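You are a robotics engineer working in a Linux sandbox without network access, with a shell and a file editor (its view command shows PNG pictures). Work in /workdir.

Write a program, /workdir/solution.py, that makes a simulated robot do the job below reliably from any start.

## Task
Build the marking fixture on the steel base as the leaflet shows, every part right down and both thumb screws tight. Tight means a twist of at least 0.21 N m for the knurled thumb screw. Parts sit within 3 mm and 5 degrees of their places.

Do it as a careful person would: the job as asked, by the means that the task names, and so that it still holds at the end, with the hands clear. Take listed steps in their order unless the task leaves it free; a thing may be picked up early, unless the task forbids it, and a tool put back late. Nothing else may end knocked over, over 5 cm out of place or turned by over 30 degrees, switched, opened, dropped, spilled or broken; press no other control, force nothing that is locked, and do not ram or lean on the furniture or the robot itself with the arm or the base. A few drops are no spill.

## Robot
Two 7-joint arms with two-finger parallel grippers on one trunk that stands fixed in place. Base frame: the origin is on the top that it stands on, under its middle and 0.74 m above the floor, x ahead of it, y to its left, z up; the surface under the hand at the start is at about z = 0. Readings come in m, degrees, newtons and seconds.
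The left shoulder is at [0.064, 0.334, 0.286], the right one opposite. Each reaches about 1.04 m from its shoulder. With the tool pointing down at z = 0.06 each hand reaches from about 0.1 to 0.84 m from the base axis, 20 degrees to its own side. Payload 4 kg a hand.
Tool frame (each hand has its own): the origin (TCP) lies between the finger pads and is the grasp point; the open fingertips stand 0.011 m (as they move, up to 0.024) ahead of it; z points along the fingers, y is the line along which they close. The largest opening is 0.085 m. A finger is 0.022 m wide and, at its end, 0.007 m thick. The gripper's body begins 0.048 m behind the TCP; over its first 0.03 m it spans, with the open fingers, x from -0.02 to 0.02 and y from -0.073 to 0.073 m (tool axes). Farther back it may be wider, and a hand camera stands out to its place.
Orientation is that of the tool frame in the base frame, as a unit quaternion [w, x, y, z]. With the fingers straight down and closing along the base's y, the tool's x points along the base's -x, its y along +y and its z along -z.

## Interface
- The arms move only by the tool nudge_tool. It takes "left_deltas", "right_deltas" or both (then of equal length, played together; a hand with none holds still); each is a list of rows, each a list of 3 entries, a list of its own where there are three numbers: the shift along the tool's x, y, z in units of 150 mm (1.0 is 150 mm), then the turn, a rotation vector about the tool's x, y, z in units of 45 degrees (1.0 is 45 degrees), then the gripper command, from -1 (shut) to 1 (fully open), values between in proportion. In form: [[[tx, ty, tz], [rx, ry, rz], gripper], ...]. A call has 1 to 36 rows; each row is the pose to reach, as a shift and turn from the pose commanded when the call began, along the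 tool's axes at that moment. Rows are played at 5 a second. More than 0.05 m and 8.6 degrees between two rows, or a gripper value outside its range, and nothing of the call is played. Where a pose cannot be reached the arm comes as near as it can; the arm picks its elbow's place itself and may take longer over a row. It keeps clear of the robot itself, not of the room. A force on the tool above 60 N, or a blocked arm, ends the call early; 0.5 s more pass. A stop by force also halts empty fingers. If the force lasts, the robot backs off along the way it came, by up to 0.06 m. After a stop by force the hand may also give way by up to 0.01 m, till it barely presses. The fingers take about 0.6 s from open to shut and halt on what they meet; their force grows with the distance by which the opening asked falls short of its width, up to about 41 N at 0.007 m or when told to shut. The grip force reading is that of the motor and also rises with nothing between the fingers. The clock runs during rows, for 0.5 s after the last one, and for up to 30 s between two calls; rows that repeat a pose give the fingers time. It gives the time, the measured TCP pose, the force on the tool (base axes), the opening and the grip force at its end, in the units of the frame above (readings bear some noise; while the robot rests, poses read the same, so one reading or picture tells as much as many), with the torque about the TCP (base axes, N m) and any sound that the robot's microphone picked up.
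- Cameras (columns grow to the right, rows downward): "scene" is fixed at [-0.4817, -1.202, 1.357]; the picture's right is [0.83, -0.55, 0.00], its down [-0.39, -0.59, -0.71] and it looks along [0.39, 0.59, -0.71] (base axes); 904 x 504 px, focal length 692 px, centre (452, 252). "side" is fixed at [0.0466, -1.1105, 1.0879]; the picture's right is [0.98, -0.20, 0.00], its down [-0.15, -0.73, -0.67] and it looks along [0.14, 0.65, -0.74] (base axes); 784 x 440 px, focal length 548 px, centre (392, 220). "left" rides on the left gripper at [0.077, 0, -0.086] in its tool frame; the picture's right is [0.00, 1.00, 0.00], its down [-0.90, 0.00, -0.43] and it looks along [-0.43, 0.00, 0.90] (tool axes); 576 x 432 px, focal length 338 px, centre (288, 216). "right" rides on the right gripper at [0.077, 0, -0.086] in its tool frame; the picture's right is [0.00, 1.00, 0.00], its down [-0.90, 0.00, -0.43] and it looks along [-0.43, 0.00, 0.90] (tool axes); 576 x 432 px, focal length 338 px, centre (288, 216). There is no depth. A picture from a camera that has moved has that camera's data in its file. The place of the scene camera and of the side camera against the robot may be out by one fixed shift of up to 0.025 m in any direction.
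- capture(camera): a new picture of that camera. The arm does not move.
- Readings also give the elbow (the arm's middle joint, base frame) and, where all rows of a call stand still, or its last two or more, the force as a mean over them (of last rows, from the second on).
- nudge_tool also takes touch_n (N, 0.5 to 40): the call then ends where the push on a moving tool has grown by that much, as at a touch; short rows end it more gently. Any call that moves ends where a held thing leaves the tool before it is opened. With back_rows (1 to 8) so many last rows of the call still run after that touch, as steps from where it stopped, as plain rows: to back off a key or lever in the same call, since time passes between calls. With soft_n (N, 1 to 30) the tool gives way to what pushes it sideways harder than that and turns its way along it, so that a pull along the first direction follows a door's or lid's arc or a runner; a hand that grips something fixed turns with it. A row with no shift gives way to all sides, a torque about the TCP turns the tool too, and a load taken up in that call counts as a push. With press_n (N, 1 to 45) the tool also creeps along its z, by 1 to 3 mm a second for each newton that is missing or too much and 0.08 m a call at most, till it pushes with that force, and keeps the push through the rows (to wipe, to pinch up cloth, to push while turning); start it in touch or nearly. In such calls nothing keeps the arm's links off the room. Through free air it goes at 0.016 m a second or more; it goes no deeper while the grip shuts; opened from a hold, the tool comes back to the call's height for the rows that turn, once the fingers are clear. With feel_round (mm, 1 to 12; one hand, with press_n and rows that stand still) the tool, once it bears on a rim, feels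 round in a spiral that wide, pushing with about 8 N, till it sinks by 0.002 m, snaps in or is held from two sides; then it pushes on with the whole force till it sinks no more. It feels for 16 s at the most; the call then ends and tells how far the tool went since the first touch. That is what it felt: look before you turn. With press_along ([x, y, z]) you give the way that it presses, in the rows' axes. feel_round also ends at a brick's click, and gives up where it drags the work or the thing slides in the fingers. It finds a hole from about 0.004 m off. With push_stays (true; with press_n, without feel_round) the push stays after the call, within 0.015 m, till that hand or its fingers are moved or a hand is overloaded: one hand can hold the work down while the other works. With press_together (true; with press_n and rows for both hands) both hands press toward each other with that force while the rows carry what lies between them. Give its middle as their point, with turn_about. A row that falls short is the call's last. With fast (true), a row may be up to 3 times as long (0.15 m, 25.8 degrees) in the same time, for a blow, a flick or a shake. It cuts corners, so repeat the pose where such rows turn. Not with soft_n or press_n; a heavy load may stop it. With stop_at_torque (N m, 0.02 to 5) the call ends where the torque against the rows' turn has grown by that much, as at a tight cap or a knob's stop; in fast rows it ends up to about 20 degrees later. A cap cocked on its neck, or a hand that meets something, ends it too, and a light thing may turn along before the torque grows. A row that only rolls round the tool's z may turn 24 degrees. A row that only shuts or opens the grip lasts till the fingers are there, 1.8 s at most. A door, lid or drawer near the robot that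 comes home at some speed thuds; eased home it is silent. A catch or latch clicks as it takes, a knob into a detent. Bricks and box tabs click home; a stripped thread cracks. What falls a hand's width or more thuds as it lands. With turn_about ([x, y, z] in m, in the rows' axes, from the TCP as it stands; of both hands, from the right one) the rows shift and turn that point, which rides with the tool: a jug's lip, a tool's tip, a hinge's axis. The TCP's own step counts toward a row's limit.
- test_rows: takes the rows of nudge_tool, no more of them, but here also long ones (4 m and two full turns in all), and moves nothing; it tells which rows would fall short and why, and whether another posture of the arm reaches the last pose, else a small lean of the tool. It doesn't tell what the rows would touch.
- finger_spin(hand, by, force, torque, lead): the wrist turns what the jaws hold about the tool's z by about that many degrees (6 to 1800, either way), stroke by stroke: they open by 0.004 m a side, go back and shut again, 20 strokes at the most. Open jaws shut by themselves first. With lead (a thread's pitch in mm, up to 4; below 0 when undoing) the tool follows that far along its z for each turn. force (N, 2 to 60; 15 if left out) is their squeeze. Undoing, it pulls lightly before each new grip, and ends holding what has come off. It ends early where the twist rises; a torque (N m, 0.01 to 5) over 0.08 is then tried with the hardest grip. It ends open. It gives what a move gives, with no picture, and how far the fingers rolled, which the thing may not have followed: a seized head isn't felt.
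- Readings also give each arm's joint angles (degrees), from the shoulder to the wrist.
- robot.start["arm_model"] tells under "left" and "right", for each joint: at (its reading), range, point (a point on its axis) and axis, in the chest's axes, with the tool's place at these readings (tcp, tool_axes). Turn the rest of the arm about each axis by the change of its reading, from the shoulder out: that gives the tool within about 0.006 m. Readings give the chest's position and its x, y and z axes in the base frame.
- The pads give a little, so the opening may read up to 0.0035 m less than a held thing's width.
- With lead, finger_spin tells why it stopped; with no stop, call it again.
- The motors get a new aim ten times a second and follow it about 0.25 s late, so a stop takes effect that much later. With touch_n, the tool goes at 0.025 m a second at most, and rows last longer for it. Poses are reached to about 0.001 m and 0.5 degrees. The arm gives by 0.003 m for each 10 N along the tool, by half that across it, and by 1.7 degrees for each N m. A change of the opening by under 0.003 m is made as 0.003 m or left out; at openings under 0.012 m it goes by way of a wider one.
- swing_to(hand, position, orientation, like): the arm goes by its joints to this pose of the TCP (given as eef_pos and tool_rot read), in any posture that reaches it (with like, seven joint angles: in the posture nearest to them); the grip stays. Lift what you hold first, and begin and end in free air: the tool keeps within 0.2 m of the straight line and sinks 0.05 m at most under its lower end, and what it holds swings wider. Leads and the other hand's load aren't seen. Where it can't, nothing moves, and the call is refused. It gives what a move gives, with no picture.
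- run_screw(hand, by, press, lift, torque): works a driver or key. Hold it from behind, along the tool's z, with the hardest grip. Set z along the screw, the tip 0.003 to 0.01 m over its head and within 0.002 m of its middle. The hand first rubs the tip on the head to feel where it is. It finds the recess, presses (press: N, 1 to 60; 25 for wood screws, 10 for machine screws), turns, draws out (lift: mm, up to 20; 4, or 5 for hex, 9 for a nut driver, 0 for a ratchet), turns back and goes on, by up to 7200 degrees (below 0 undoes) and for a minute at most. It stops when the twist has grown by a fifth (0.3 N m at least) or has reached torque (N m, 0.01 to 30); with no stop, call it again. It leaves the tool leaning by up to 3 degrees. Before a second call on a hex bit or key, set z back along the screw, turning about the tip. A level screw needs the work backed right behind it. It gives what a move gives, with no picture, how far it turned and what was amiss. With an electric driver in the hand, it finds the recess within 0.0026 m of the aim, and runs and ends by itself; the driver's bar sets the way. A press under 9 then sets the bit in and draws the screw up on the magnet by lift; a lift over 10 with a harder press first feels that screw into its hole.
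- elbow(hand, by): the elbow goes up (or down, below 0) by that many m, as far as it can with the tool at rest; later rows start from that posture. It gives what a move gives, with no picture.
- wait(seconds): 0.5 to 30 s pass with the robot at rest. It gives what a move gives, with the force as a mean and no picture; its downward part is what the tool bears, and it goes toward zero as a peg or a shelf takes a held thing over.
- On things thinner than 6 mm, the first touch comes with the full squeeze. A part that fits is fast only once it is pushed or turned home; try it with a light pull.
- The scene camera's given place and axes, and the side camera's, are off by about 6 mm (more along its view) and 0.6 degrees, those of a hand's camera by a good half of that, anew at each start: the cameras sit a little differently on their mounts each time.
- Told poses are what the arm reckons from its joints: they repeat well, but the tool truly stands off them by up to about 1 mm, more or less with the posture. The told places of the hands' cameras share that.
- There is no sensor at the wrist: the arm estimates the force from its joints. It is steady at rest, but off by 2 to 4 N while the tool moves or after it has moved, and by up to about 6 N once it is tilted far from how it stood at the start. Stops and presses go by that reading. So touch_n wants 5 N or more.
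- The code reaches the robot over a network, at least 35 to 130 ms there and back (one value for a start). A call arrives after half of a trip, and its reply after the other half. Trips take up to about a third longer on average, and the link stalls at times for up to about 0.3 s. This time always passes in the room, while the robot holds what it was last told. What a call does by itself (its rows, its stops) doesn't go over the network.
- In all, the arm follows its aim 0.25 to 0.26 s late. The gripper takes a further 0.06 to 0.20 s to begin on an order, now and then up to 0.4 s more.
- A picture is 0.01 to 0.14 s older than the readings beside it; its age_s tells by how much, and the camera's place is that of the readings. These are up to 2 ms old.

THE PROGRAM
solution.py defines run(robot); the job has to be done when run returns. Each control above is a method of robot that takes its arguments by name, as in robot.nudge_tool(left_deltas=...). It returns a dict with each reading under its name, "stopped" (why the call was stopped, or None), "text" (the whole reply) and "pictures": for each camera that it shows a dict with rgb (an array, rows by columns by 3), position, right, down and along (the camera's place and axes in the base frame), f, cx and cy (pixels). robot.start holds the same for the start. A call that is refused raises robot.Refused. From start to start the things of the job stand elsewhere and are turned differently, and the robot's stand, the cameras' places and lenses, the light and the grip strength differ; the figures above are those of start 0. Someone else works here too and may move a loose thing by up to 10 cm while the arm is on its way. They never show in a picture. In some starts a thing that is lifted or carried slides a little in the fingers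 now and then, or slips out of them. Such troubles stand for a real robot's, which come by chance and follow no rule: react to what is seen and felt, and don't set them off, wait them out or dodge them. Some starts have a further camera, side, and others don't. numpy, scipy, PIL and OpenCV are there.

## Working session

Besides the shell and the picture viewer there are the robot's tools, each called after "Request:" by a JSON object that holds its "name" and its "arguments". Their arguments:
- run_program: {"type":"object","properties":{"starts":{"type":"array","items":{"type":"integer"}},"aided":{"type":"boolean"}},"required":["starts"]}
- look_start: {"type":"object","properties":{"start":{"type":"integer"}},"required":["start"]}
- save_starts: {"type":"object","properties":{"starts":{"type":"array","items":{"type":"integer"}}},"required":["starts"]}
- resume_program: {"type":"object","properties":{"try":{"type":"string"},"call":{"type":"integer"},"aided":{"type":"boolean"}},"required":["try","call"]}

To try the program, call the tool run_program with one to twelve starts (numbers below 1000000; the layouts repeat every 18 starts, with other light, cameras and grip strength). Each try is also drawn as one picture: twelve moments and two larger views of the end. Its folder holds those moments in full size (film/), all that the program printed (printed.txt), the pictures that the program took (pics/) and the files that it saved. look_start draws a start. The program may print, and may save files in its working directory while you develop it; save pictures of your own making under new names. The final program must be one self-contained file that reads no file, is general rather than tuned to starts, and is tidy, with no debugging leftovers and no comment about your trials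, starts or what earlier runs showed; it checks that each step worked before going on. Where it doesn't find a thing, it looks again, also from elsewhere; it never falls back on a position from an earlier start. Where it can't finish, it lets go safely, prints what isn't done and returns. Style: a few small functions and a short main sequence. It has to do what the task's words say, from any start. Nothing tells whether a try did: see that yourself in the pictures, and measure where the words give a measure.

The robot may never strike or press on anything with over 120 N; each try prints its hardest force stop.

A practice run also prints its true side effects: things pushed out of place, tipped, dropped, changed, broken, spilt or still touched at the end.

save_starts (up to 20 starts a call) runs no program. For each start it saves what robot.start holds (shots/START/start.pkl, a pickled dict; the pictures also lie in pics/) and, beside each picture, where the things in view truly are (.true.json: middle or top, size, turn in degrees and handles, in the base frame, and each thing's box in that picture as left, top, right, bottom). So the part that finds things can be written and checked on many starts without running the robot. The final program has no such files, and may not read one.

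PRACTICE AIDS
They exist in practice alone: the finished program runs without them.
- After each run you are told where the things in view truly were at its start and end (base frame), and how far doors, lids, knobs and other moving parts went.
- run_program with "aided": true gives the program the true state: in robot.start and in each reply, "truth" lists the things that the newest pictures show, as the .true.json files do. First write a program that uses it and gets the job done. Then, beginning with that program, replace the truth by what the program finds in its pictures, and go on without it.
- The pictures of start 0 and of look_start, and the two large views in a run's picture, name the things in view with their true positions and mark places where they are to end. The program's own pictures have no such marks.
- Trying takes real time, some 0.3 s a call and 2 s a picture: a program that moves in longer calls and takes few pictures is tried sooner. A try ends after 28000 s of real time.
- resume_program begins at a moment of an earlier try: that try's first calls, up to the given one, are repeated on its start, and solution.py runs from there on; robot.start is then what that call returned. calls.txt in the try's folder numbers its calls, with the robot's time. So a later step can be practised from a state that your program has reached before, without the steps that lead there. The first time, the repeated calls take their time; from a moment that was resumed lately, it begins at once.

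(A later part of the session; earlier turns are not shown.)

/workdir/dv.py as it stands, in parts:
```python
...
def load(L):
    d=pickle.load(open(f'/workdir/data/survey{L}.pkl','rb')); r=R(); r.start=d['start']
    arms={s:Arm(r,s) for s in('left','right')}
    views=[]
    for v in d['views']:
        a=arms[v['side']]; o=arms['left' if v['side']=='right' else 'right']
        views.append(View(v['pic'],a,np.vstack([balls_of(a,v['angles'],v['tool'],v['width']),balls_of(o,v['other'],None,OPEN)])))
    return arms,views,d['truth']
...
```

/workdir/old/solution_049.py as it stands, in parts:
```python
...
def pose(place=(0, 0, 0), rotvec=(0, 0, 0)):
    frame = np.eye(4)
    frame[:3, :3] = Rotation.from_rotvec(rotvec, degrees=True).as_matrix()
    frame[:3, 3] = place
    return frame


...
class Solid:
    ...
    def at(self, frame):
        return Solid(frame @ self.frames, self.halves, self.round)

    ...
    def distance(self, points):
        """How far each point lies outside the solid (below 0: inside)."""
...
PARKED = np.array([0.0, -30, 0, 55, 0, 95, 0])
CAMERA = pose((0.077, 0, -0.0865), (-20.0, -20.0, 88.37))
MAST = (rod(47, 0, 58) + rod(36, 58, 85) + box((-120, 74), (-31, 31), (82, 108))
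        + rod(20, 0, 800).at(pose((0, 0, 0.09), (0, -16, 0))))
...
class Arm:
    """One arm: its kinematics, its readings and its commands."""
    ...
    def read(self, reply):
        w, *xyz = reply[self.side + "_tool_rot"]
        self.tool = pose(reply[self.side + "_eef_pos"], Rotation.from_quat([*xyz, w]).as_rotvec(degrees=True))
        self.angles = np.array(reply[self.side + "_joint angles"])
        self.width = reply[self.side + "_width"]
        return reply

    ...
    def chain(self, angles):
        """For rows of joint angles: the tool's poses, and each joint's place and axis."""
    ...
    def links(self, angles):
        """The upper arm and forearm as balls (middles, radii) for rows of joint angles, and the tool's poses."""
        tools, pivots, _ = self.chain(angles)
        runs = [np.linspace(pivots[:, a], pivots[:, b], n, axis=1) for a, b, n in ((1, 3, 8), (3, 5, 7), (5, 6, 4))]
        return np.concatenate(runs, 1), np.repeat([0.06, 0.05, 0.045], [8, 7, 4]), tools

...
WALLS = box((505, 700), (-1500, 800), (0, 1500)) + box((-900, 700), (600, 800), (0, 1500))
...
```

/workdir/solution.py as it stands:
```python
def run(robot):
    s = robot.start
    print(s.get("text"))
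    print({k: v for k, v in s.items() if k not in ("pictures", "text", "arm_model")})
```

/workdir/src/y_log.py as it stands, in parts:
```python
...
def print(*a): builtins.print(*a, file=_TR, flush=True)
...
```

View /workdir/runs/050_start126/film.png

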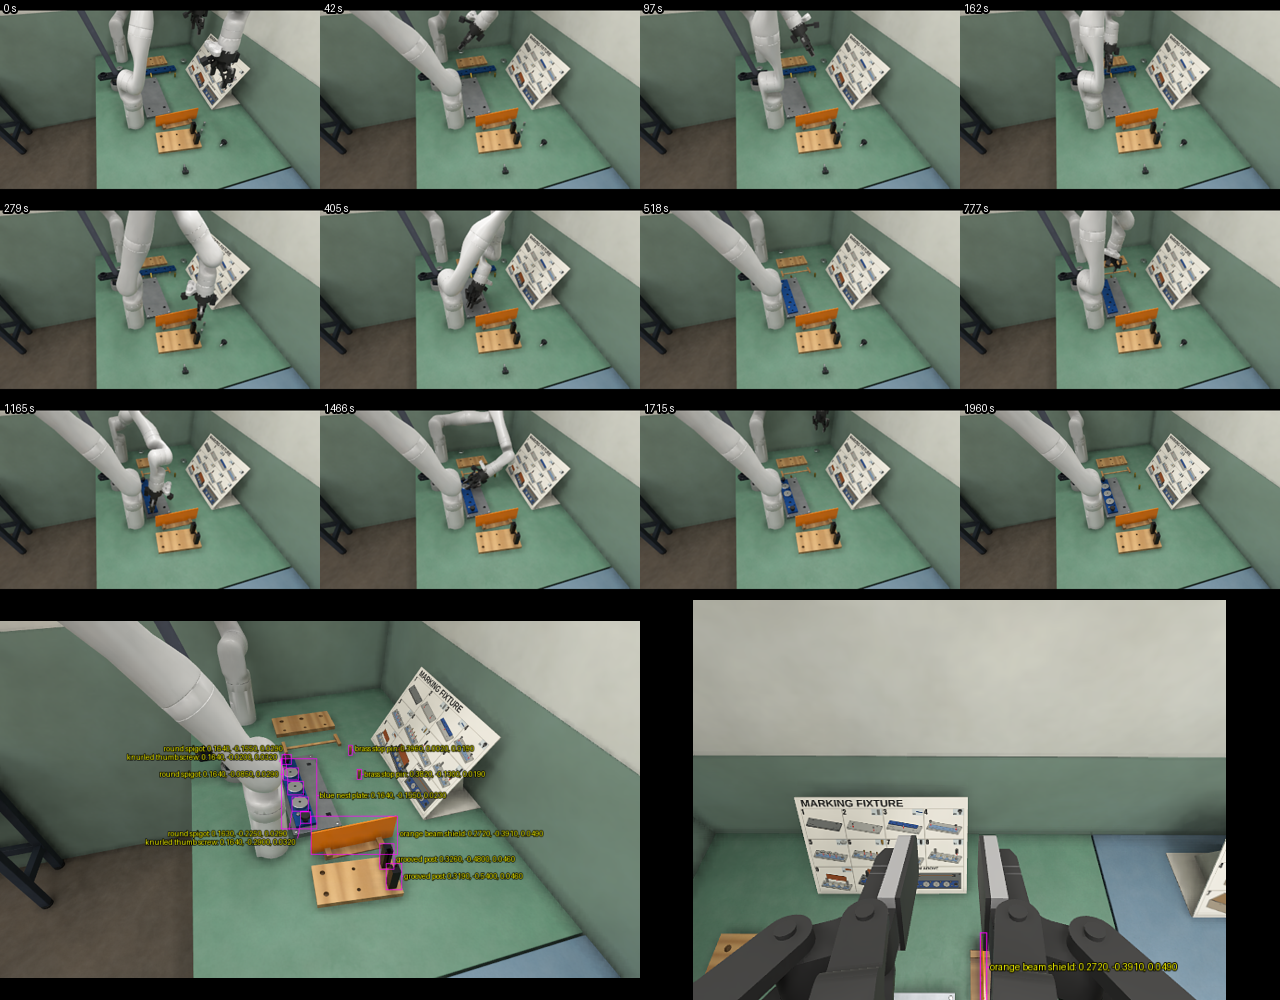

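```bash
cd /workdir && cp old/solution_049.py solution.py; grep -l "leant" -r runs/*/printed.txt runs/*/trace.txt 2>/dev/null | head; grep -h "blocked" -r runs/*/trace.txt runs/*/printed.txt | cut -c1-200 | sort | uniq -c; grep -l "blocked" -r runs/*/trace.txt runs/*/printed.txt; cat runs/049_start126/pics/630_left.json; ls runs/050_start126 runs/050_start126/*; ls shots | head -30; cat src/a_geometry.py
```

```text
runs/050_start126/printed.txt
      1    STOP ['trace', 'swing'] stopped in row 10 (left hand): the arm was blocked (hand on something outside); the commanded pose is now the measured one
      1    STOP rise stopped in row 1 (left hand): the arm was blocked (upper arm on something outside); the commanded pose is now the measured one
      1 brass pin: stopped (left hand): the arm was blocked (upper arm on something outside); the commanded pose is now the measured one
      1 plate [0.277 0.127 0.13 ] [0.2751 0.1077 0.1513] stopped in row 2 (left hand): the arm was blocked (upper arm on something outside); the commanded pose is now the measured one [-13.0, 37.3, -81.0, 125
      1 spigot [0.557 0.17  0.061] [0.5538 0.1707 0.1627] stopped in row 2 (left hand): the arm was blocked (forearm on something outside); the commanded pose is now the measured one [5.1, 51.6, -22.3, 59.4, 
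      1 stopped (left hand): the arm was blocked (upper arm on something outside); the commanded pose is now the measured one
      1 {'stopped': 'stopped (left hand): the arm was blocked (upper arm on something outside); the commanded pose is now the measured one', 'time_s': 1960.0, 'left_eef_pos': [0.3476, 0.2187, 0.6857], 'left_t
runs/026_start58/trace.txt
runs/043_start106/trace.txt
runs/006_start0/printed.txt
runs/049_start126/printed.txt
runs/050_start126/printed.txt
{"position": [0.277, -0.1157, 0.2244], "right": [0.0134, 0.9978, -0.0655], "down": [0.8854, 0.0186, 0.4645], "along": [0.4646, -0.0642, -0.8831], "f": 338.2, "cx": 288.0, "cy": 216.0, "age_s": 0.036}runs/050_start126/calls.txt
runs/050_start126/film.png
runs/050_start126/printed.txt
runs/050_start126/solution.py

runs/050_start126:
calls.txt
film
film.png
printed.txt
solution.py

runs/050_start126/film:
00_0s.png
01_42s.png
02_97s.png
03_162s.png
04_279s.png
05_405s.png
06_518s.png
07_777s.png
08_1165s.png
09_1466s.png
10_1715s.png
11_1960s.png
0
1
10
1008
11
12
13
14
15
16
17
18
19
2
3
36
4
5
5003
6
7
77777
8
9
"""Builds the marking fixture on the steel base, in the order of the leaflet.

The hand cameras find every thing by matching its known shape. Each part is taken with a grip that
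leaves the hand room both where it lies and where it goes, felt into its place, and checked there.
Lengths are in metres (shapes in millimetres), angles in degrees, poses are 4 x 4 matrices.
"""
import collections
import contextlib
import functools
import itertools
from dataclasses import dataclass, field

import cv2
import numpy as np
from scipy.sparse.csgraph import dijkstra
from scipy.spatial.transform import Rotation

MM = 0.001
UP = np.array([0.0, 0.0, 1.0])
CHANCE = np.random.default_rng(0)
BOX_LINES = np.array([[np.roll((0, a, b), k), np.roll((1, 0, 0), k)]
                      for k in range(3) for a in (1, -1) for b in (1, -1)])
RIM_LINES = np.array([[(np.cos(a), np.sin(a), z), (-0.13 * np.sin(a), 0.13 * np.cos(a), 0)]
                      for a in np.arange(24) * np.pi / 12 for z in (1, -1)])


class Trouble(Exception):
    """A step did not work."""


class Lost(Trouble):
    """A thing is nowhere to be seen."""


# ---------------------------------------------------------------- poses and solids

def pose(place=(0, 0, 0), rotvec=(0, 0, 0)):
    frame = np.eye(4)
    frame[:3, :3] = Rotation.from_rotvec(rotvec, degrees=True).as_matrix()
    frame[:3, 3] = place
    return frame


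def shift(x=0.0, y=0.0, z=0.0):
    return pose((x, y, z))


def turn(x=0.0, y=0.0, z=0.0):
    return pose(rotvec=(x, y, z))


def rotvec(frame):
    return Rotation.from_matrix(frame[..., :3, :3]).as_rotvec(degrees=True)


def apply(frame, points):
    return points @ np.swapaxes(frame[..., :3, :3], -1, -2) + frame[..., None, :3, 3]


def inverse(frame):
    return np.linalg.inv(frame)


def length(vectors):
    return np.linalg.norm(vectors, axis=-1)


def unit(vectors):
    return vectors / (length(vectors)[..., None] + 1e-12)


def tilt(frame):
    return np.degrees(np.arccos(np.clip(frame[2, 2], -1, 1)))


def turned_about(point, rotation):
    """The motion that turns a thing about this point."""
    return pose(point, rotation) @ pose(-np.asarray(point))


@dataclass
class Solid:
    """A union of boxes and cylinders: their frames, their half sizes and which of them are round."""
    frames: np.ndarray = field(default_factory=lambda: np.zeros((0, 4, 4)))
    halves: np.ndarray = field(default_factory=lambda: np.zeros((0, 3)))
    round: np.ndarray = field(default_factory=lambda: np.zeros(0, bool))

    def __add__(self, other):
        return Solid(*(np.concatenate(pair) for pair in zip(vars(self).values(), vars(other).values())))

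    def at(self, frame):
        return Solid(frame @ self.frames, self.halves, self.round)

    def grown(self, by):
        return Solid(self.frames, self.halves + by, self.round)

    def near(self, point, reach):
        """The pieces of the solid that may lie within reach of the point."""
        kept = length(self.frames[:, :3, 3] - point) - length(self.halves) < reach
        return Solid(self.frames[kept], self.halves[kept], self.round[kept])

    def middle(self):
        return np.average(self.frames[:, :3, 3], 0, self.halves.prod(1))

    def distance(self, points):
        """How far each point lies outside the solid (below 0: inside)."""
        nearest = np.full(points.shape[:-1], np.inf)
        for frame, half, is_round in zip(self.frames, self.halves, self.round):
            x, y, z = np.moveaxis(abs((points - frame[:3, 3]) @ frame[:3, :3]), -1, 0)
            over = np.array([np.hypot(x, y) - half[0], z - half[2]] if is_round else
                            [x - half[0], y - half[1], z - half[2]])
            outside = np.sqrt((np.maximum(over, 0) ** 2).sum(0))
            nearest = np.minimum(nearest, outside + np.minimum(over.max(0), 0))
        return nearest

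    def hides(self, eye, points, grow=-0.3 * MM):
        """Whether the solid stands between the eye and each point."""
        back, half = inverse(self.frames), self.halves[..., None] + grow
        start = apply(back, eye[None]).swapaxes(1, 2)
        way = back[:, :3, :3] @ (points - eye).T + 1e-12
        near, far = -start / way - half / abs(way), -start / way + half / abs(way)
        start, way, radius = start[self.round, :2], way[self.round, :2], half[self.round, 0]
        a, b = (way ** 2).sum(1), (way * start).sum(1)
        square = b * b - a * ((start ** 2).sum(1) - radius ** 2)
        root = np.sign(square) * np.sqrt(abs(square))
        near[self.round, :2], far[self.round, :2] = ((-b - root) / a)[:, None], ((-b + root) / a)[:, None]
        return (np.maximum(near.max(1), 0) < np.minimum(far.min(1), 1)).any(0)

    def lines(self, eye):
        """The solid's edges and outlines as seen from the eye: their middles, and the ways from there to their ends."""
        lines = []
        for frame, half, is_round in zip(self.frames, self.halves, self.round):
            unit_lines = BOX_LINES
            if is_round:
                x, y, _ = (eye - frame[:3, 3]) @ frame[:3, :3]
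                sides = np.arctan2(y, x) + np.arccos(min(1, half[0] / np.hypot(x, y))) * np.array([1, -1])
                unit_lines = np.vstack([RIM_LINES, [[(np.cos(a), np.sin(a), 0), UP] for a in sides]])
            unit_lines = unit_lines[(unit_lines[:, 0, half == 0] >= 0).all(1)]
            lines.append(unit_lines * half @ frame[:3, :3].T + [frame[:3, 3], (0, 0, 0)])
        return np.concatenate(lines).swapaxes(0, 1)

    def edges(self, eye=np.ones(3)):
        """Points along these lines, and the way that the line runs at each."""
        middles, ways = self.lines(eye)
        counts = np.minimum(np.ceil(length(ways) / (1.5 * MM)), 14).astype(int)
        which = np.repeat(np.arange(len(counts)), counts)
        shares = 1 - (2 * (np.cumsum(counts)[which] - np.arange(len(which))) - 1) / counts[which]
        return middles[which] + 0.9 * shares[:, None] * ways[which], unit(ways[which])

    def lowest(self):
        """The height of the solid's lowest point."""
        x, y, z = (abs(self.frames[:, 2, :3]) * self.halves).T
        return (self.frames[:, 2, 3] - z - np.where(self.round, np.hypot(x, y), x + y)).min()


def box(x, y, z, is_round=False):
    """A box between these (low, high) limits, in millimetres."""
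    low, high = np.array([x, y, z], float).T * MM
    return Solid(pose((low + high) / 2)[None], (high - low)[None] / 2, np.array([is_round]))


def rod(radius, low, high, x=0, y=0):
    """An upright cylinder, in millimetres."""
    return box((x - radius, x + radius), (y - radius, y + radius), (low, high), True)


def union(solids):
    return sum(solids, Solid())
```

```bash
cd /workdir && cat > t_block.py <<'EOF'
import pickle, json, numpy as np
exec(open('old/solution_049.py').read())
np.set_printoptions(precision=3, suppress=True, linewidth=200)
class R:
    start = pickle.load(open('shots/0/start.pkl','rb'))
arm = Arm(R, 'left')
print(R.start['arm_model']['left'])
mid = np.array([0.192,-0.155,0])
q = np.array([19.8, -17.8, -3.0, 62.9, 2.9, 90.9, 42.4])
m, r, t = arm.links(q[None])
print('tool', t[0,:3,3], 'pivots', arm.chain(q[None])[1][0])
print('wall', (WALLS.at(pose(mid)).distance(m)-r)*1000)
print('mast', (MAST.distance(m)-r)*1000)
# extrapolate the straight line from PARKED through q
for s in np.linspace(0, 5, 21):
    a = PARKED + s*(q-PARKED)
    m, r, t = arm.links(a[None]); cam = (t[0] @ CAMERA)[:3,3]
    print(round(s,2), a.round(), 'wall', ((WALLS.at(pose(mid)).distance(m)-r).min()*1000).round(1), 'cam', cam)
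EOF
python t_block.py
```

```text
{'at': [43.87, 23.58, -3.79, 87.44, 1.65, 69.11, 132.0], 'range': [[-175.0, 175.0], [-126.0, 126.0], [-175.0, 175.0], [2.0, 145.0], [-175.0, 175.0], [-117.0, 117.0], [-175.0, 175.0]], 'point': [[0.06, 0.33, -0.1283], [0.0637, 0.3339, 0.0], [0.1288, 0.2801, 0.1928], [0.1848, 0.2175, 0.3858], [0.3105, 0.0687, 0.3114], [0.3767, -0.0049, 0.2735], [0.3765, -0.0048, 0.1061]], 'axis': [[0.0, 0.0, -1.0], [0.6931, 0.7209, 0.0], [0.2884, -0.2773, 0.9165], [0.7352, 0.6773, -0.0264], [0.6257, -0.6932, -0.3578], [0.7424, 0.6699, 0.0004], [-0.0005, 0.0012, -1.0]], 'slides': [False, False, False, False, False, False, False], 'tcp': [0.3764, -0.0046, -0.036], 'tool_axes': [[-1.0, -0.0011, 0.0005], [-0.0011, 1.0, 0.0012], [-0.0005, 0.0012, -1.0]]}
tool [0.348 0.218 0.686] pivots [[ 0.06   0.33   0.157]
 [ 0.062  0.335  0.286]
 [ 0.004  0.363  0.486]
 [-0.059  0.379  0.686]
 [ 0.074  0.314  0.833]
 [ 0.142  0.284  0.908]
 [ 0.253  0.248  0.788]]
wall [[ 49.93   43.688  37.447  31.205  24.964  18.722  12.481   6.239  16.239  32.102  47.964  63.827  79.69   95.552 111.415 116.415 128.176 139.937 151.698]]
mast [[273.75  279.39  285.051 290.734 296.436 302.157 307.897 313.653 323.653 322.581 326.727 335.931 349.861 368.066 390.039 395.039 407.753 421.659 436.658]]
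0.0 [  0. -30.   0.  55.   0.  95.   0.] wall 49.6 cam [0.214 0.329 0.89 ]
0.25 [  5. -27.  -1.  57.   1.  94.  11.] wall 33.2 cam [0.251 0.295 0.871]
0.5 [ 10. -24.  -2.  59.   1.  93.  21.] wall 20.3 cam [0.28  0.256 0.846]
0.75 [ 15. -21.  -2.  61.   2.  92.  32.] wall 11.3 cam [0.3   0.214 0.817]
1.0 [ 20. -18.  -3.  63.   3.  91.  42.] wall 6.2 cam [0.31  0.172 0.785]
1.25 [ 25. -15.  -4.  65.   4.  90.  53.] wall 5.1 cam [0.31  0.131 0.749]
1.5 [ 30. -12.  -4.  67.   4.  89.  64.] wall 7.8 cam [0.302 0.093 0.712]
1.75 [35. -9. -5. 69.  5. 88. 74.] wall 14.2 cam [0.288 0.061 0.674]
2.0 [40. -6. -6. 71.  6. 87. 85.] wall 24.2 cam [0.268 0.034 0.636]
2.25 [45. -3. -7. 73.  7. 86. 95.] wall 37.5 cam [0.245 0.013 0.598]
2.5 [ 50.   0.  -8.  75.   7.  85. 106.] wall 51.5 cam [ 0.22  -0.001  0.562]
2.75 [ 54.   4.  -8.  77.   8.  84. 117.] wall 51.8 cam [ 0.195 -0.01   0.528]
3.0 [ 59.   7.  -9.  79.   9.  83. 127.] wall 52.2 cam [ 0.171 -0.014  0.496]
3.25 [ 64.  10. -10.  81.   9.  82. 138.] wall 52.6 cam [ 0.149 -0.016  0.466]
3.5 [ 69.  13. -10.  83.  10.  81. 148.] wall 53.1 cam [ 0.129 -0.016  0.438]
3.75 [ 74.  16. -11.  85.  11.  80. 159.] wall 53.5 cam [ 0.112 -0.015  0.411]
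4.0 [ 79.  19. -12.  87.  12.  79. 170.] wall 54.0 cam [ 0.095 -0.016  0.386]
4.25 [ 84.  22. -13.  89.  12.  78. 180.] wall 54.4 cam [ 0.079 -0.017  0.361]
4.5 [ 89.  25. -14.  91.  13.  77. 191.] wall 54.9 cam [ 0.062 -0.019  0.336]
4.75 [ 94.  28. -14.  93.  14.  76. 201.] wall 55.3 cam [ 0.043 -0.022  0.311]
5.0 [ 99.  31. -15.  94.  14.  75. 212.] wall 55.8 cam [ 0.022 -0.024  0.285]
```

```bash
cd /workdir && ls; cat tq.sh; cat ed.py; cat mkfinal.py; grep -h " cal " runs/04[3-6]_*/trace.txt | awk '/left/' | cut -c1-90 | head -50; nproc
```

```text
body.py
col1.py
crops.py
data
dev_list.py
dv.py
ed.py
kin0.py
lg.py
lib0.py
meas1.py
mk.sh
mkfinal.py
mkr.py
mkx.py
old
pics
runs
sheet.py
shots
show_survey.py
showlog.py
solution.py
src
start0
t_base.py
t_bench.py
t_block.py
t_case.py
t_close.py
t_conf.py
t_dbg.py
t_find.py
t_flip.py
t_held.py
t_leaf.py
t_mask.py
t_mast.py
t_mem.py
t_moved.py
t_mv.py
t_odd.py
t_one.py
t_ortho.py
t_over.py
t_pass.py
t_ph.py
t_plan.py
t_post.py
t_post2.py
t_post3.py
t_rand.py
t_seat.py
t_seat2.py
t_see.py
t_stat.py
t_stat2.py
t_sw.py
t_tint.py
t_tint2.py
t_why.py
t_x.py
tf.sh
tp.sh
tq.sh
tr.sh
util0.py
v
variants.py
x1.py
x10.py
x11.py
x2.py
x3.py
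x4.py
x5.py
x6.py
x7.py
x8.py
x9.py
#!/bin/sh
# tq.sh RUN [width]: trace without routine lines
sed "s/ cpu[0-9]*//; s/'//g; s/ank and bears.*//" runs/$1/trace.txt | grep -v "SOUND\|STOP.*left the tool\|REFUSED\|POSTURE\|new \[\]$\|spun\|^ cal\|^ done\|^  hover 0\.[5-9]" | cut -c1-${2:-150}
A,B,C,D,E_,F,G,Y=('/workdir/src/'+n+'.py' for n in('a_geometry','b_arm','c_things','d_vision','e_bench','f_grips','g_skills','y_log'))
def sub(f,a,b):
    s=open(f).read(); assert s.count(a)==1,(f,a,s.count(a)); open(f,'w').write(s.replace(a,b))
def between(f,a,b,new):
    s=open(f).read(); i=s.index(a); j=s.index(b,i) if b else len(s); open(f,'w').write(s[:i]+new+s[j:])
import glob, re, ast
src = "\n\n\n".join(open(f).read().strip("\n") for f in sorted(glob.glob('/workdir/src/[a-g]_*.py'))) + "\n"
src = "".join(l for l in src.splitlines(True) if '# DEV' not in l)
src = src.replace("r = press_down(", "press_down(")
ast.parse(src)
open('/workdir/solution.py', 'w').write(src)
 cal [t119 v18 cpu3] left True [ 241.8 -106.5   -0.1] [ 4.4  3.4  6.  -2.1 -3.7 -1.4]
 cal [t109 v18 cpu3] left True [292.5 -54.9   0.2] [-0.5  1.5 -3.1  0.9  0.5  2.7]
 cal [t143 v18 cpu3] left True [242.5  94.3  -0.1] [-2.4  0.9  3.3  1.7 -7.9 -1.6]
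 cal [t127 v18 cpu3] left True [290.5  44.4  -0. ] [-2.1 -1.2 -1.1  1.9 -5.9 -0.4]
 cal [t139 v18 cpu3] left True [242.6  94.6   0.1] [ 2.  -0.1 -0.1  5.5  6.3  4.1]
 cal [t118 v18 cpu4] left True [241.4  -6.   -0. ] [ 1.   1.4 -6.7  1.6 -5.3  5.2]
 cal [t120 v18 cpu3] left True [293.   43.7   0. ] [-3.  -2.4  6.6  3.9 10.9  3.6]
 cal [t127 v18 cpu3] left True [ 192.6 -155.5   -0.2] [ 2.2  2.6 -0.4 -2.7  6.5 -0.5]
 cal [t123 v18 cpu3] left True [293.3  46.1  -0.3] [-0.3  3.8 -3.  10.2 -9.9  8. ]
 cal [t112 v18 cpu3] left True [291.6 -54.5  -0.2] [-1.9  0.6  2.3  3.  -3.6  9.4]
 cal [t129 v18 cpu3] left True [293.2  -5.2  -0.2] [-3.4  0.6  2.4  6.4 -1.7  2.9]
 cal [t109 v18 cpu3] left True [293.6 -55.5  -0.1] [-0.6 -0.5  2.3 -2.2  0.2  2.4]
 cal [t137 v18 cpu5] left True [241.4  -6.    0.1] [ 0.8  1.2 -6.8  1.5 -4.5  4.5]
 cal [t121 v18 cpu4] left True [293.1  43.8  -0.1] [-2.9 -2.   6.8  5.4 10.5  4.5]
 cal [t127 v18 cpu4] left True [ 192.5 -155.7   -0.2] [ 2.1  2.4 -0.3 -3.2  6.6 -0.1]
 cal [t137 v18 cpu4] left True [241.3  -6.   -0.3] [ 1.9  1.4 -6.4  1.8 -7.8  3.3]
 cal [t120 v18 cpu4] left True [293.1  43.7   0. ] [-2.9 -2.   6.7  5.3 10.4  1.9]
 cal [t134 v18 cpu4] left True [291.9  -6.1  -0.1] [ 2.4  2.1 -4.1  2.   5.8 -1.6]
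 cal [t110 v18 cpu4] left True [291.7 -55.8   0. ] [ 0.  -1.4 -3.7  0.6  2.9 -0.2]
 cal [t126 v18 cpu4] left True [ 293.1 -155.7    0. ] [-5.6 -1.2  4.1  3.4  2.4  7.6]
 cal [t138 v18 cpu4] left True [292.8  44.7  -0.1] [-4.8 -0.4  1.3 -4.2 -3.4 -1. ]
 cal [t110 v18 cpu4] left True [292.1 -54.3  -0.4] [-0.7  1.  -6.   1.1 -2.7 -0.4]
 cal [t111 v18 cpu4] left True [291.3 -55.6   0.1] [ 4.7  0.3  5.1 -1.9  1.9  0.6]
 cal [t128 v18 cpu4] left True [ 241.5 -104.3    0. ] [1.  1.2 1.6 6.9 0.8 2.7]
 cal [t115 v18 cpu4] left True [293.4 -55.4   0.2] [-1.3  2.  -2.6 -5.8 -0.4  2.3]
 cal [t135 v18 cpu4] left True [242.1  95.4  -0.2] [ 3.3  0.7 -1.9  1.8 -1.2 -2.1]
 cal [t115 v18 cpu4] left True [292.3  45.7  -0.1] [ 1.  -1.  -5.5  3.1  3.1  2.9]
 cal [t150 v18 cpu4] left True [241.2  95.9  -0.2] [ 0.9 -0.4 -5.9 -5.  -4.9 -4.1]
 cal [t138 v18 cpu5] left True [242.5  -4.4  -0. ] [ 1.2  2.4 -4.8  0.1 -3.3 -0.7]
2
```

```bash
cd /workdir && ls -lt t_*.py | head -40; for f in t_plan.py t_route.py; do [ -f $f ] && { echo "== $f"; cat $f; }; done
```

```text
-rw-r--r-- 1 agent agent  826 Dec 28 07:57 t_block.py
-rw-r--r-- 1 agent agent  580 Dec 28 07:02 t_moved.py
-rw-r--r-- 1 agent agent 1002 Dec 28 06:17 t_conf.py
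-rw-r--r-- 1 agent agent 1590 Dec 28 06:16 t_post3.py
-rw-r--r-- 1 agent agent 1874 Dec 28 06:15 t_post2.py
-rw-r--r-- 1 agent agent 1726 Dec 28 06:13 t_seat2.py
-rw-r--r-- 1 agent agent 1392 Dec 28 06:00 t_sw.py
-rw-r--r-- 1 agent agent  949 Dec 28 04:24 t_x.py
-rw-r--r-- 1 agent agent 1136 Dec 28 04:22 t_pass.py
-rw-r--r-- 1 agent agent 1271 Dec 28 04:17 t_flip.py
-rw-r--r-- 1 agent agent 1957 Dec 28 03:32 t_seat.py
-rw-r--r-- 1 agent agent  773 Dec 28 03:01 t_ph.py
-rw-r--r-- 1 agent agent  714 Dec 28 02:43 t_tint2.py
-rw-r--r-- 1 agent agent 4569 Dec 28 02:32 t_bench.py
-rw-r--r-- 1 agent agent 1382 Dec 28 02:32 t_see.py
-rw-r--r-- 1 agent agent  562 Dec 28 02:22 t_mast.py
-rw-r--r-- 1 agent agent 1315 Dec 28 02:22 t_why.py
-rw-r--r-- 1 agent agent  929 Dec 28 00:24 t_held.py
-rw-r--r-- 1 agent agent  601 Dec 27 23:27 t_stat2.py
-rw-r--r-- 1 agent agent 1620 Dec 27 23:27 t_stat.py
-rw-r--r-- 1 agent agent 2346 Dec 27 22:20 t_rand.py
-rw-r--r-- 1 agent agent 1027 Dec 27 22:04 t_mv.py
-rw-r--r-- 1 agent agent 1467 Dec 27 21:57 t_over.py
-rw-r--r-- 1 agent agent  823 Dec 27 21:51 t_tint.py
-rw-r--r-- 1 agent agent  662 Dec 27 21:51 t_post.py
-rw-r--r-- 1 agent agent 2104 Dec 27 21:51 t_plan.py
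-rw-r--r-- 1 agent agent  902 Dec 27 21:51 t_ortho.py
-rw-r--r-- 1 agent agent  789 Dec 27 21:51 t_one.py
-rw-r--r-- 1 agent agent 1315 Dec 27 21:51 t_odd.py
-rw-r--r-- 1 agent agent  359 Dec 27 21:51 t_mem.py
-rw-r--r-- 1 agent agent  654 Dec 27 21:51 t_mask.py
-rw-r--r-- 1 agent agent  398 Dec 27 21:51 t_leaf.py
-rw-r--r-- 1 agent agent 1755 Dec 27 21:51 t_find.py
-rw-r--r-- 1 agent agent  757 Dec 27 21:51 t_dbg.py
-rw-r--r-- 1 agent agent 1800 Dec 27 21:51 t_close.py
-rw-r--r-- 1 agent agent  960 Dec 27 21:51 t_case.py
-rw-r--r-- 1 agent agent  734 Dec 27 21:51 t_base.py
== t_plan.py
from dv import *
from t_find import NAMES,centre
K={k.name:k for k in (BASE,)+LARGE+SMALL}
def true_frame(kind,t):
    s=kind.solid; mid=((s.frames[:,2,3]-s.halves[:,2]).min()+(s.frames[:,2,3]+s.halves[:,2]).max())/2
    return pose(t['centre'])@turn(z=t['yaw'])@turn(y=t['tilt'])@shift(z=-mid)
def mkbench(L):
    d=pickle.load(open(f'data/survey{L}.pkl','rb')); r=R(); r.start=d['start']; b=Bench(r)
    cl,cr,th=pickle.load(open(f'data/found{L}.pkl','rb'))
    b.things=[Thing(K[n],f) for n,f in th]; base=b.things[0]; base.mounted=True
    b.middle=base.middle()*(1,1,0)
    for t in b.things:
        if len(t.kind.rest.frames): b.rests[t.kind]=t.kind.rest.at(t.frame)
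        if t.kind in SMALL and t.kind is not POST:
            tr=[x for x in d['truth'] if x['name'].startswith(NAMES[t.kind])]; k=min(tr,key=lambda k:length(centre(t)-k['centre']))
            if length(centre(t)-k['centre'])>0.02: print('  fix',t.kind.name); k=max(tr,key=lambda k:k['centre'][0])
            if k['tilt']==0: t.frame=true_frame(t.kind,k)
    return b,base
if __name__=='__main__':
  for L in map(int,sys.argv[1:]):
    b,base=mkbench(L); s=f'L{L}'
    for step in STEPS:
        part=b.loose(step.kind)[0]; t0=time.time(); seat=step.seat(base.frame)
        def desc(p):
            c,arm,g,pick,place=p.cost,p.arm,p.grip,p.pick,p.place; t1,t2=pick.frame@inverse(g.held),place.frame@inverse(g.held)
            return f"C{c:.2f} {arm.side[0]} g{g.cost:.2f} c{pick.cost:.2f}/{place.cost:.2f} lean{180-tilt(t1):.0f}/{180-tilt(t2):.0f} tip{(inverse(g.held)@[0,0,fingertip(g.width),1])[2]*1000:.0f} j3 {pick.empty[2]:.0f}/{place.empty[2]:.0f}"
        s+=f"\n {step.kind.name[:7]:7} {centre(part).round(2)[:2]} t{tilt(part.frame):.0f}"
        try:
          for k in range(3):
            p,ok=choose_move(b,part,seat); s+=' '+desc(p)
            if ok: break
            part.frame=p.place.frame; s+=f" VIA {centre(part).round(2)[:2]}"
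        except Trouble: s+=' NONE'
        s+=f' {time.time()-t0:.0f}s'
        part.frame=seat@shift(z=-0.006*(step.kind is SCREW)); part.mounted=True
    print(s,flush=True)
```

```bash
cd /workdir && cat dv.py; ls data | head -50; cat tp.sh; grep -n "gaps(\|MARGINS\|least\b" src/*.py | grep -v "^src/f_grips.py.*least" | cut -c1-170
```

```text
"""offline harness"""
import pickle,time,sys
from sheet import sheet
import os
def patched(s):
    for name in os.environ.get('V','').split(','):
        for a,b in (eval(open('/workdir/variants.py').read())[name] if name else []): s=s.replace(a,b)
    return s
for f in ('a_geometry','b_arm','c_things','d_vision','e_bench','f_grips'): exec(compile(patched(open(f'/workdir/src/{f}.py').read()),f,'exec'))
np.set_printoptions(precision=4,suppress=True,linewidth=170)
class R: pass
def balls_of(arm,angles,tool,width):
    m,r,t=arm.links(angles[None]); hb=hand_balls(width)
    return np.vstack([np.c_[m[0],r],np.c_[apply(tool if tool is not None else t[0],hb[:,:3]),hb[:,3]]])
def load(L):
    d=pickle.load(open(f'/workdir/data/survey{L}.pkl','rb')); r=R(); r.start=d['start']
    arms={s:Arm(r,s) for s in('left','right')}
    views=[]
    for v in d['views']:
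        a=arms[v['side']]; o=arms['left' if v['side']=='right' else 'right']
        views.append(View(v['pic'],a,np.vstack([balls_of(a,v['angles'],v['tool'],v['width']),balls_of(o,v['other'],None,OPEN)])))
    return arms,views,d['truth']
def draw(view,things,scene=Solid(),k=2,crop=None):
    im=np.clip(view.rgb*(0.6+0.4*(view.telling[STEEL] if isinstance(view.telling,dict) else view.telling)[...,None]/255),0,255).astype('u1'); im=cv2.resize(im,None,fx=k,fy=k,interpolation=cv2.INTER_CUBIC)
    for t in things:
        p,_=(t.kind.solid+t.kind.marks).at(t.frame).edges(view.eye); p=p[view.sees(p,scene+t.solid())]
        for u in view.project(p)[0]: cv2.circle(im,((u+0.5)*k-0.5).round().astype(int).tolist(),1,(255,0,0),-1)
    if crop is not None:
        u,d=view.project(crop[0][None]); r=int(k*view.focal*crop[1]/d[0]); im=cv2.resize(cv2.getRectSubPix(im,(2*r,2*r),tuple(map(float,(u[0]+0.5)*k))),(400,400),interpolation=cv2.INTER_AREA)
    return im
def logviews(run,L):
    import glob
    l=pickle.load(open(glob.glob(f'/workdir/runs/{run}*')[0]+'/log.pkl','rb')); cl,cr,_=pickle.load(open(f'/workdir/data/found{L}.pkl','rb'))
    arms={}
    for s,c in (('left',cl),('right',cr)): arms[s]=R(); arms[s].mount_error=c[1]; arms[s].base=c[0]; arms[s].bench_tint=np.array([-.265,-.16,4.9])
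    return [View(x['pic'],arms[x['side']],x['balls']) for x in l],l
def rectify(view,frame,xr,yr,res=0.1,gain=1.0):
    X,Y=np.meshgrid(np.arange(*xr,res),np.arange(yr[1],yr[0],-res)); P=apply(frame,np.stack([X,Y,0*X],-1)*MM)
    im=(255*(view.sample(P,view.rgb)[0]/255)**gain).clip(0,255).astype('u1')
    for x in range(int(np.ceil(xr[0]/5))*5,xr[1],5): im[::6 if x else 2,int((x-xr[0])/res)]=(255,0,0)
    for y in range(int(np.ceil(yr[0]/5+.01))*5,yr[1],5): im[min(int((yr[1]-y)/res),len(im)-1),::6 if y else 2]=(255,0,0)
    return im
bench.pkl
bench_base.pkl
bench_m1.pkl
bench_m2.pkl
bench_x.pkl
cal.pkl
found0.pkl
found1.pkl
found10.pkl
found11.pkl
found12.pkl
found13.pkl
found14.pkl
found15.pkl
found16.pkl
found17.pkl
found2.pkl
found3.pkl
found4.pkl
found5.pkl
found6.pkl
found7.pkl
found8.pkl
found9.pkl
foundb0.pkl
foundb1.pkl
foundb10.pkl
foundb11.pkl
foundb12.pkl
foundb13.pkl
foundb14.pkl
foundb15.pkl
foundb16.pkl
foundb17.pkl
foundb2.pkl
foundb3.pkl
foundb4.pkl
foundb5.pkl
foundb6.pkl
foundb7.pkl
foundb8.pkl
foundb9.pkl
held.pkl
survey0.pkl
survey1.pkl
survey10.pkl
survey11.pkl
survey12.pkl
survey13.pkl
survey14.pkl
OMP_NUM_THREADS=1 python t_plan.py 0 1 2 3 4 5 6 7 8 > /tmp/p1.txt & OMP_NUM_THREADS=1 python t_plan.py 9 10 11 12 13 14 15 16 17 > /tmp/p2.txt; wait; cat /tmp/p1.txt /tmp/p2.txt | awk '/^L/||/NONE/||/fix/||/VIA/{print;next}{split($0,a," C"); if (a[2]+0>2.2 || $NF+0>20) print}'
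src/b_arm.py:5:MARGINS = (0.02, 0.025, 0.02)  # the room that a way should leave: see Arm.gaps
src/b_arm.py:35:    """The least gap between the solid and these balls, for each frame that they are put in."""
src/b_arm.py:129:    def gaps(self, angles, room, balls):
src/b_arm.py:200:        return (arm.gaps(angles, room, balls) > wanted).all(1)
src/b_arm.py:208:    wanted = np.minimum(MARGINS, arm.gaps(ends, room, balls).min(0) - 3 * MM)
src/b_arm.py:223:def travel(arm, postures, room, balls, least):
src/b_arm.py:227:    gaps = arm.gaps(postures, room, balls)
src/b_arm.py:229:    usable = [postures[index] for index in np.argsort(costs) if (gaps[index] > least).all()]
src/d_vision.py:260:    """The nearest few views that show at least this share of the thing."""
src/e_bench.py:29:    def loose(self, kind, least=-np.inf):
src/e_bench.py:30:        return [thing for thing in self.things if thing.kind is kind and not thing.mounted and thing.rating >= least]
src/e_bench.py:54:    def go(self, arm, postures, least=4 * MM):
src/e_bench.py:57:        return travel(arm, postures, self.airspace(arm, self.other(arm).angles), balls, least)
src/f_grips.py:117:    link_gap, hand_gap, _ = np.min([arm.gaps(posture, room + TOP, body) for posture in postures], 0).T
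```

```bash
cd /workdir && cp -r src old/src_0800 && (OMP_NUM_THREADS=1 python t_plan.py 0 1 2 3 4 5 6 7 8 > /tmp/p1.txt 2>&1 & OMP_NUM_THREADS=1 python t_plan.py 9 10 11 12 13 14 15 16 17 > /tmp/p2.txt 2>&1; wait); cat /tmp/p1.txt /tmp/p2.txt > /tmp/plan_base.txt; head -20 /tmp/plan_base.txt; wc -l /tmp/plan_base.txt
```

```text
  fix thumb screw
L0
 dowel   [ 0.41 -0.44] t0 C0.78 r g0.77 c0.00/0.01 lean0/0 tip17 j3 -8/-11 4s
 dowel   [ 0.38 -0.48] t0 C1.95 r g1.22 c0.26/0.48 lean30/30 tip8 j3 27/-53 8s
 nest pl [0.28 0.09] t0 C1.44 l g1.25 c0.01/0.18 lean0/0 tip2 j3 -33/-2 3s
 thumb s [ 0.44 -0.58] t92 C0.75 r g0.73 c0.01/0.01 lean2/0 tip33 j3 10/-7 VIA [ 0.46 -0.57] C1.66 r g0.74 c0.49/0.43 lean45/45 tip26 j3 -21/-1 3s
 thumb s [ 0.22 -0.67] t52 C1.36 r g0.73 c0.19/0.44 lean24/30 tip27 j3 -8/-33 2s
 spigot  [0.02 0.19] t0 C1.50 r g1.24 c0.22/0.04 lean5/5 tip13 j3 -6/1 4s
 spigot  [0.23 0.39] t0 C2.26 r g1.22 c0.62/0.42 lean10/10 tip13 j3 -4/-52 3s
 spigot  [0.52 0.17] t0 C1.35 l g1.10 c0.00/0.25 lean0/0 tip12 j3 -4/5 2s
 brass p [0.06 0.07] t0 C0.90 r g0.57 c0.13/0.19 lean10/10 tip22 j3 1/-39 4s
 brass p [0.23 0.05] t45 C1.09 r g0.49 c0.17/0.42 lean15/30 tip22 j3 24/-0 7s
 brass p [0.4 0. ] t0 C1.00 l g0.71 c0.00/0.29 lean0/0 tip24 j3 6/-0 14s
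 grooved [ 0.32 -0.54] t0 C0.29 r g0.24 c0.01/0.04 lean0/0 tip50 j3 16/21 2s
 grooved [ 0.33 -0.48] t0 C0.62 r g0.24 c0.12/0.27 lean15/15 tip50 j3 -30/-32 7s
 beam sh [ 0.27 -0.39] t0 C0.44 r g0.27 c0.11/0.07 lean10/10 tip53 j3 -35/-8 2s
  fix dowel
L1
 dowel   [ 0.21 -0.34] t0 C1.31 l g0.87 c0.37/0.07 lean5/5 tip18 j3 16/-23 10s
 dowel   [0.37 0.  ] t0 C1.02 r g0.96 c0.03/0.03 lean5/5 tip19 j3 -12/-25 1s
112 /tmp/plan_base.txt
```

```bash
cd /workdir && tail -5 /tmp/p1.txt /tmp/p2.txt | cut -c1-200; grep -c "^L" /tmp/plan_base.txt
```

```text
6tail: option used in invalid context -- 5
```

```bash
cd /workdir && for f in /tmp/p1.txt /tmp/p2.txt; do tail -n 9 $f | cut -c1-200; done
```

```text
  fix dowel
Traceback (most recent call last):
  File "/workdir/t_plan.py", line 30, in <module>
    p,ok=choose_move(b,part,seat); s+=' '+desc(p)
                                          ~~~~^^^
  File "/workdir/t_plan.py", line 25, in desc
    c,arm,g,pick,place=p.cost,p.arm,p.grip,p.pick,p.place; t1,t2=pick.frame@inverse(g.held),place.frame@inverse(g.held)
                                                                 ^^^^^^^^^^
AttributeError: 'NoneType' object has no attribute 'frame'
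  fix dowel
Traceback (most recent call last):
  File "/workdir/t_plan.py", line 30, in <module>
    p,ok=choose_move(b,part,seat); s+=' '+desc(p)
                                          ~~~~^^^
  File "/workdir/t_plan.py", line 25, in desc
    c,arm,g,pick,place=p.cost,p.arm,p.grip,p.pick,p.place; t1,t2=pick.frame@inverse(g.held),place.frame@inverse(g.held)
                                                                 ^^^^^^^^^^
AttributeError: 'NoneType' object has no attribute 'frame'
```

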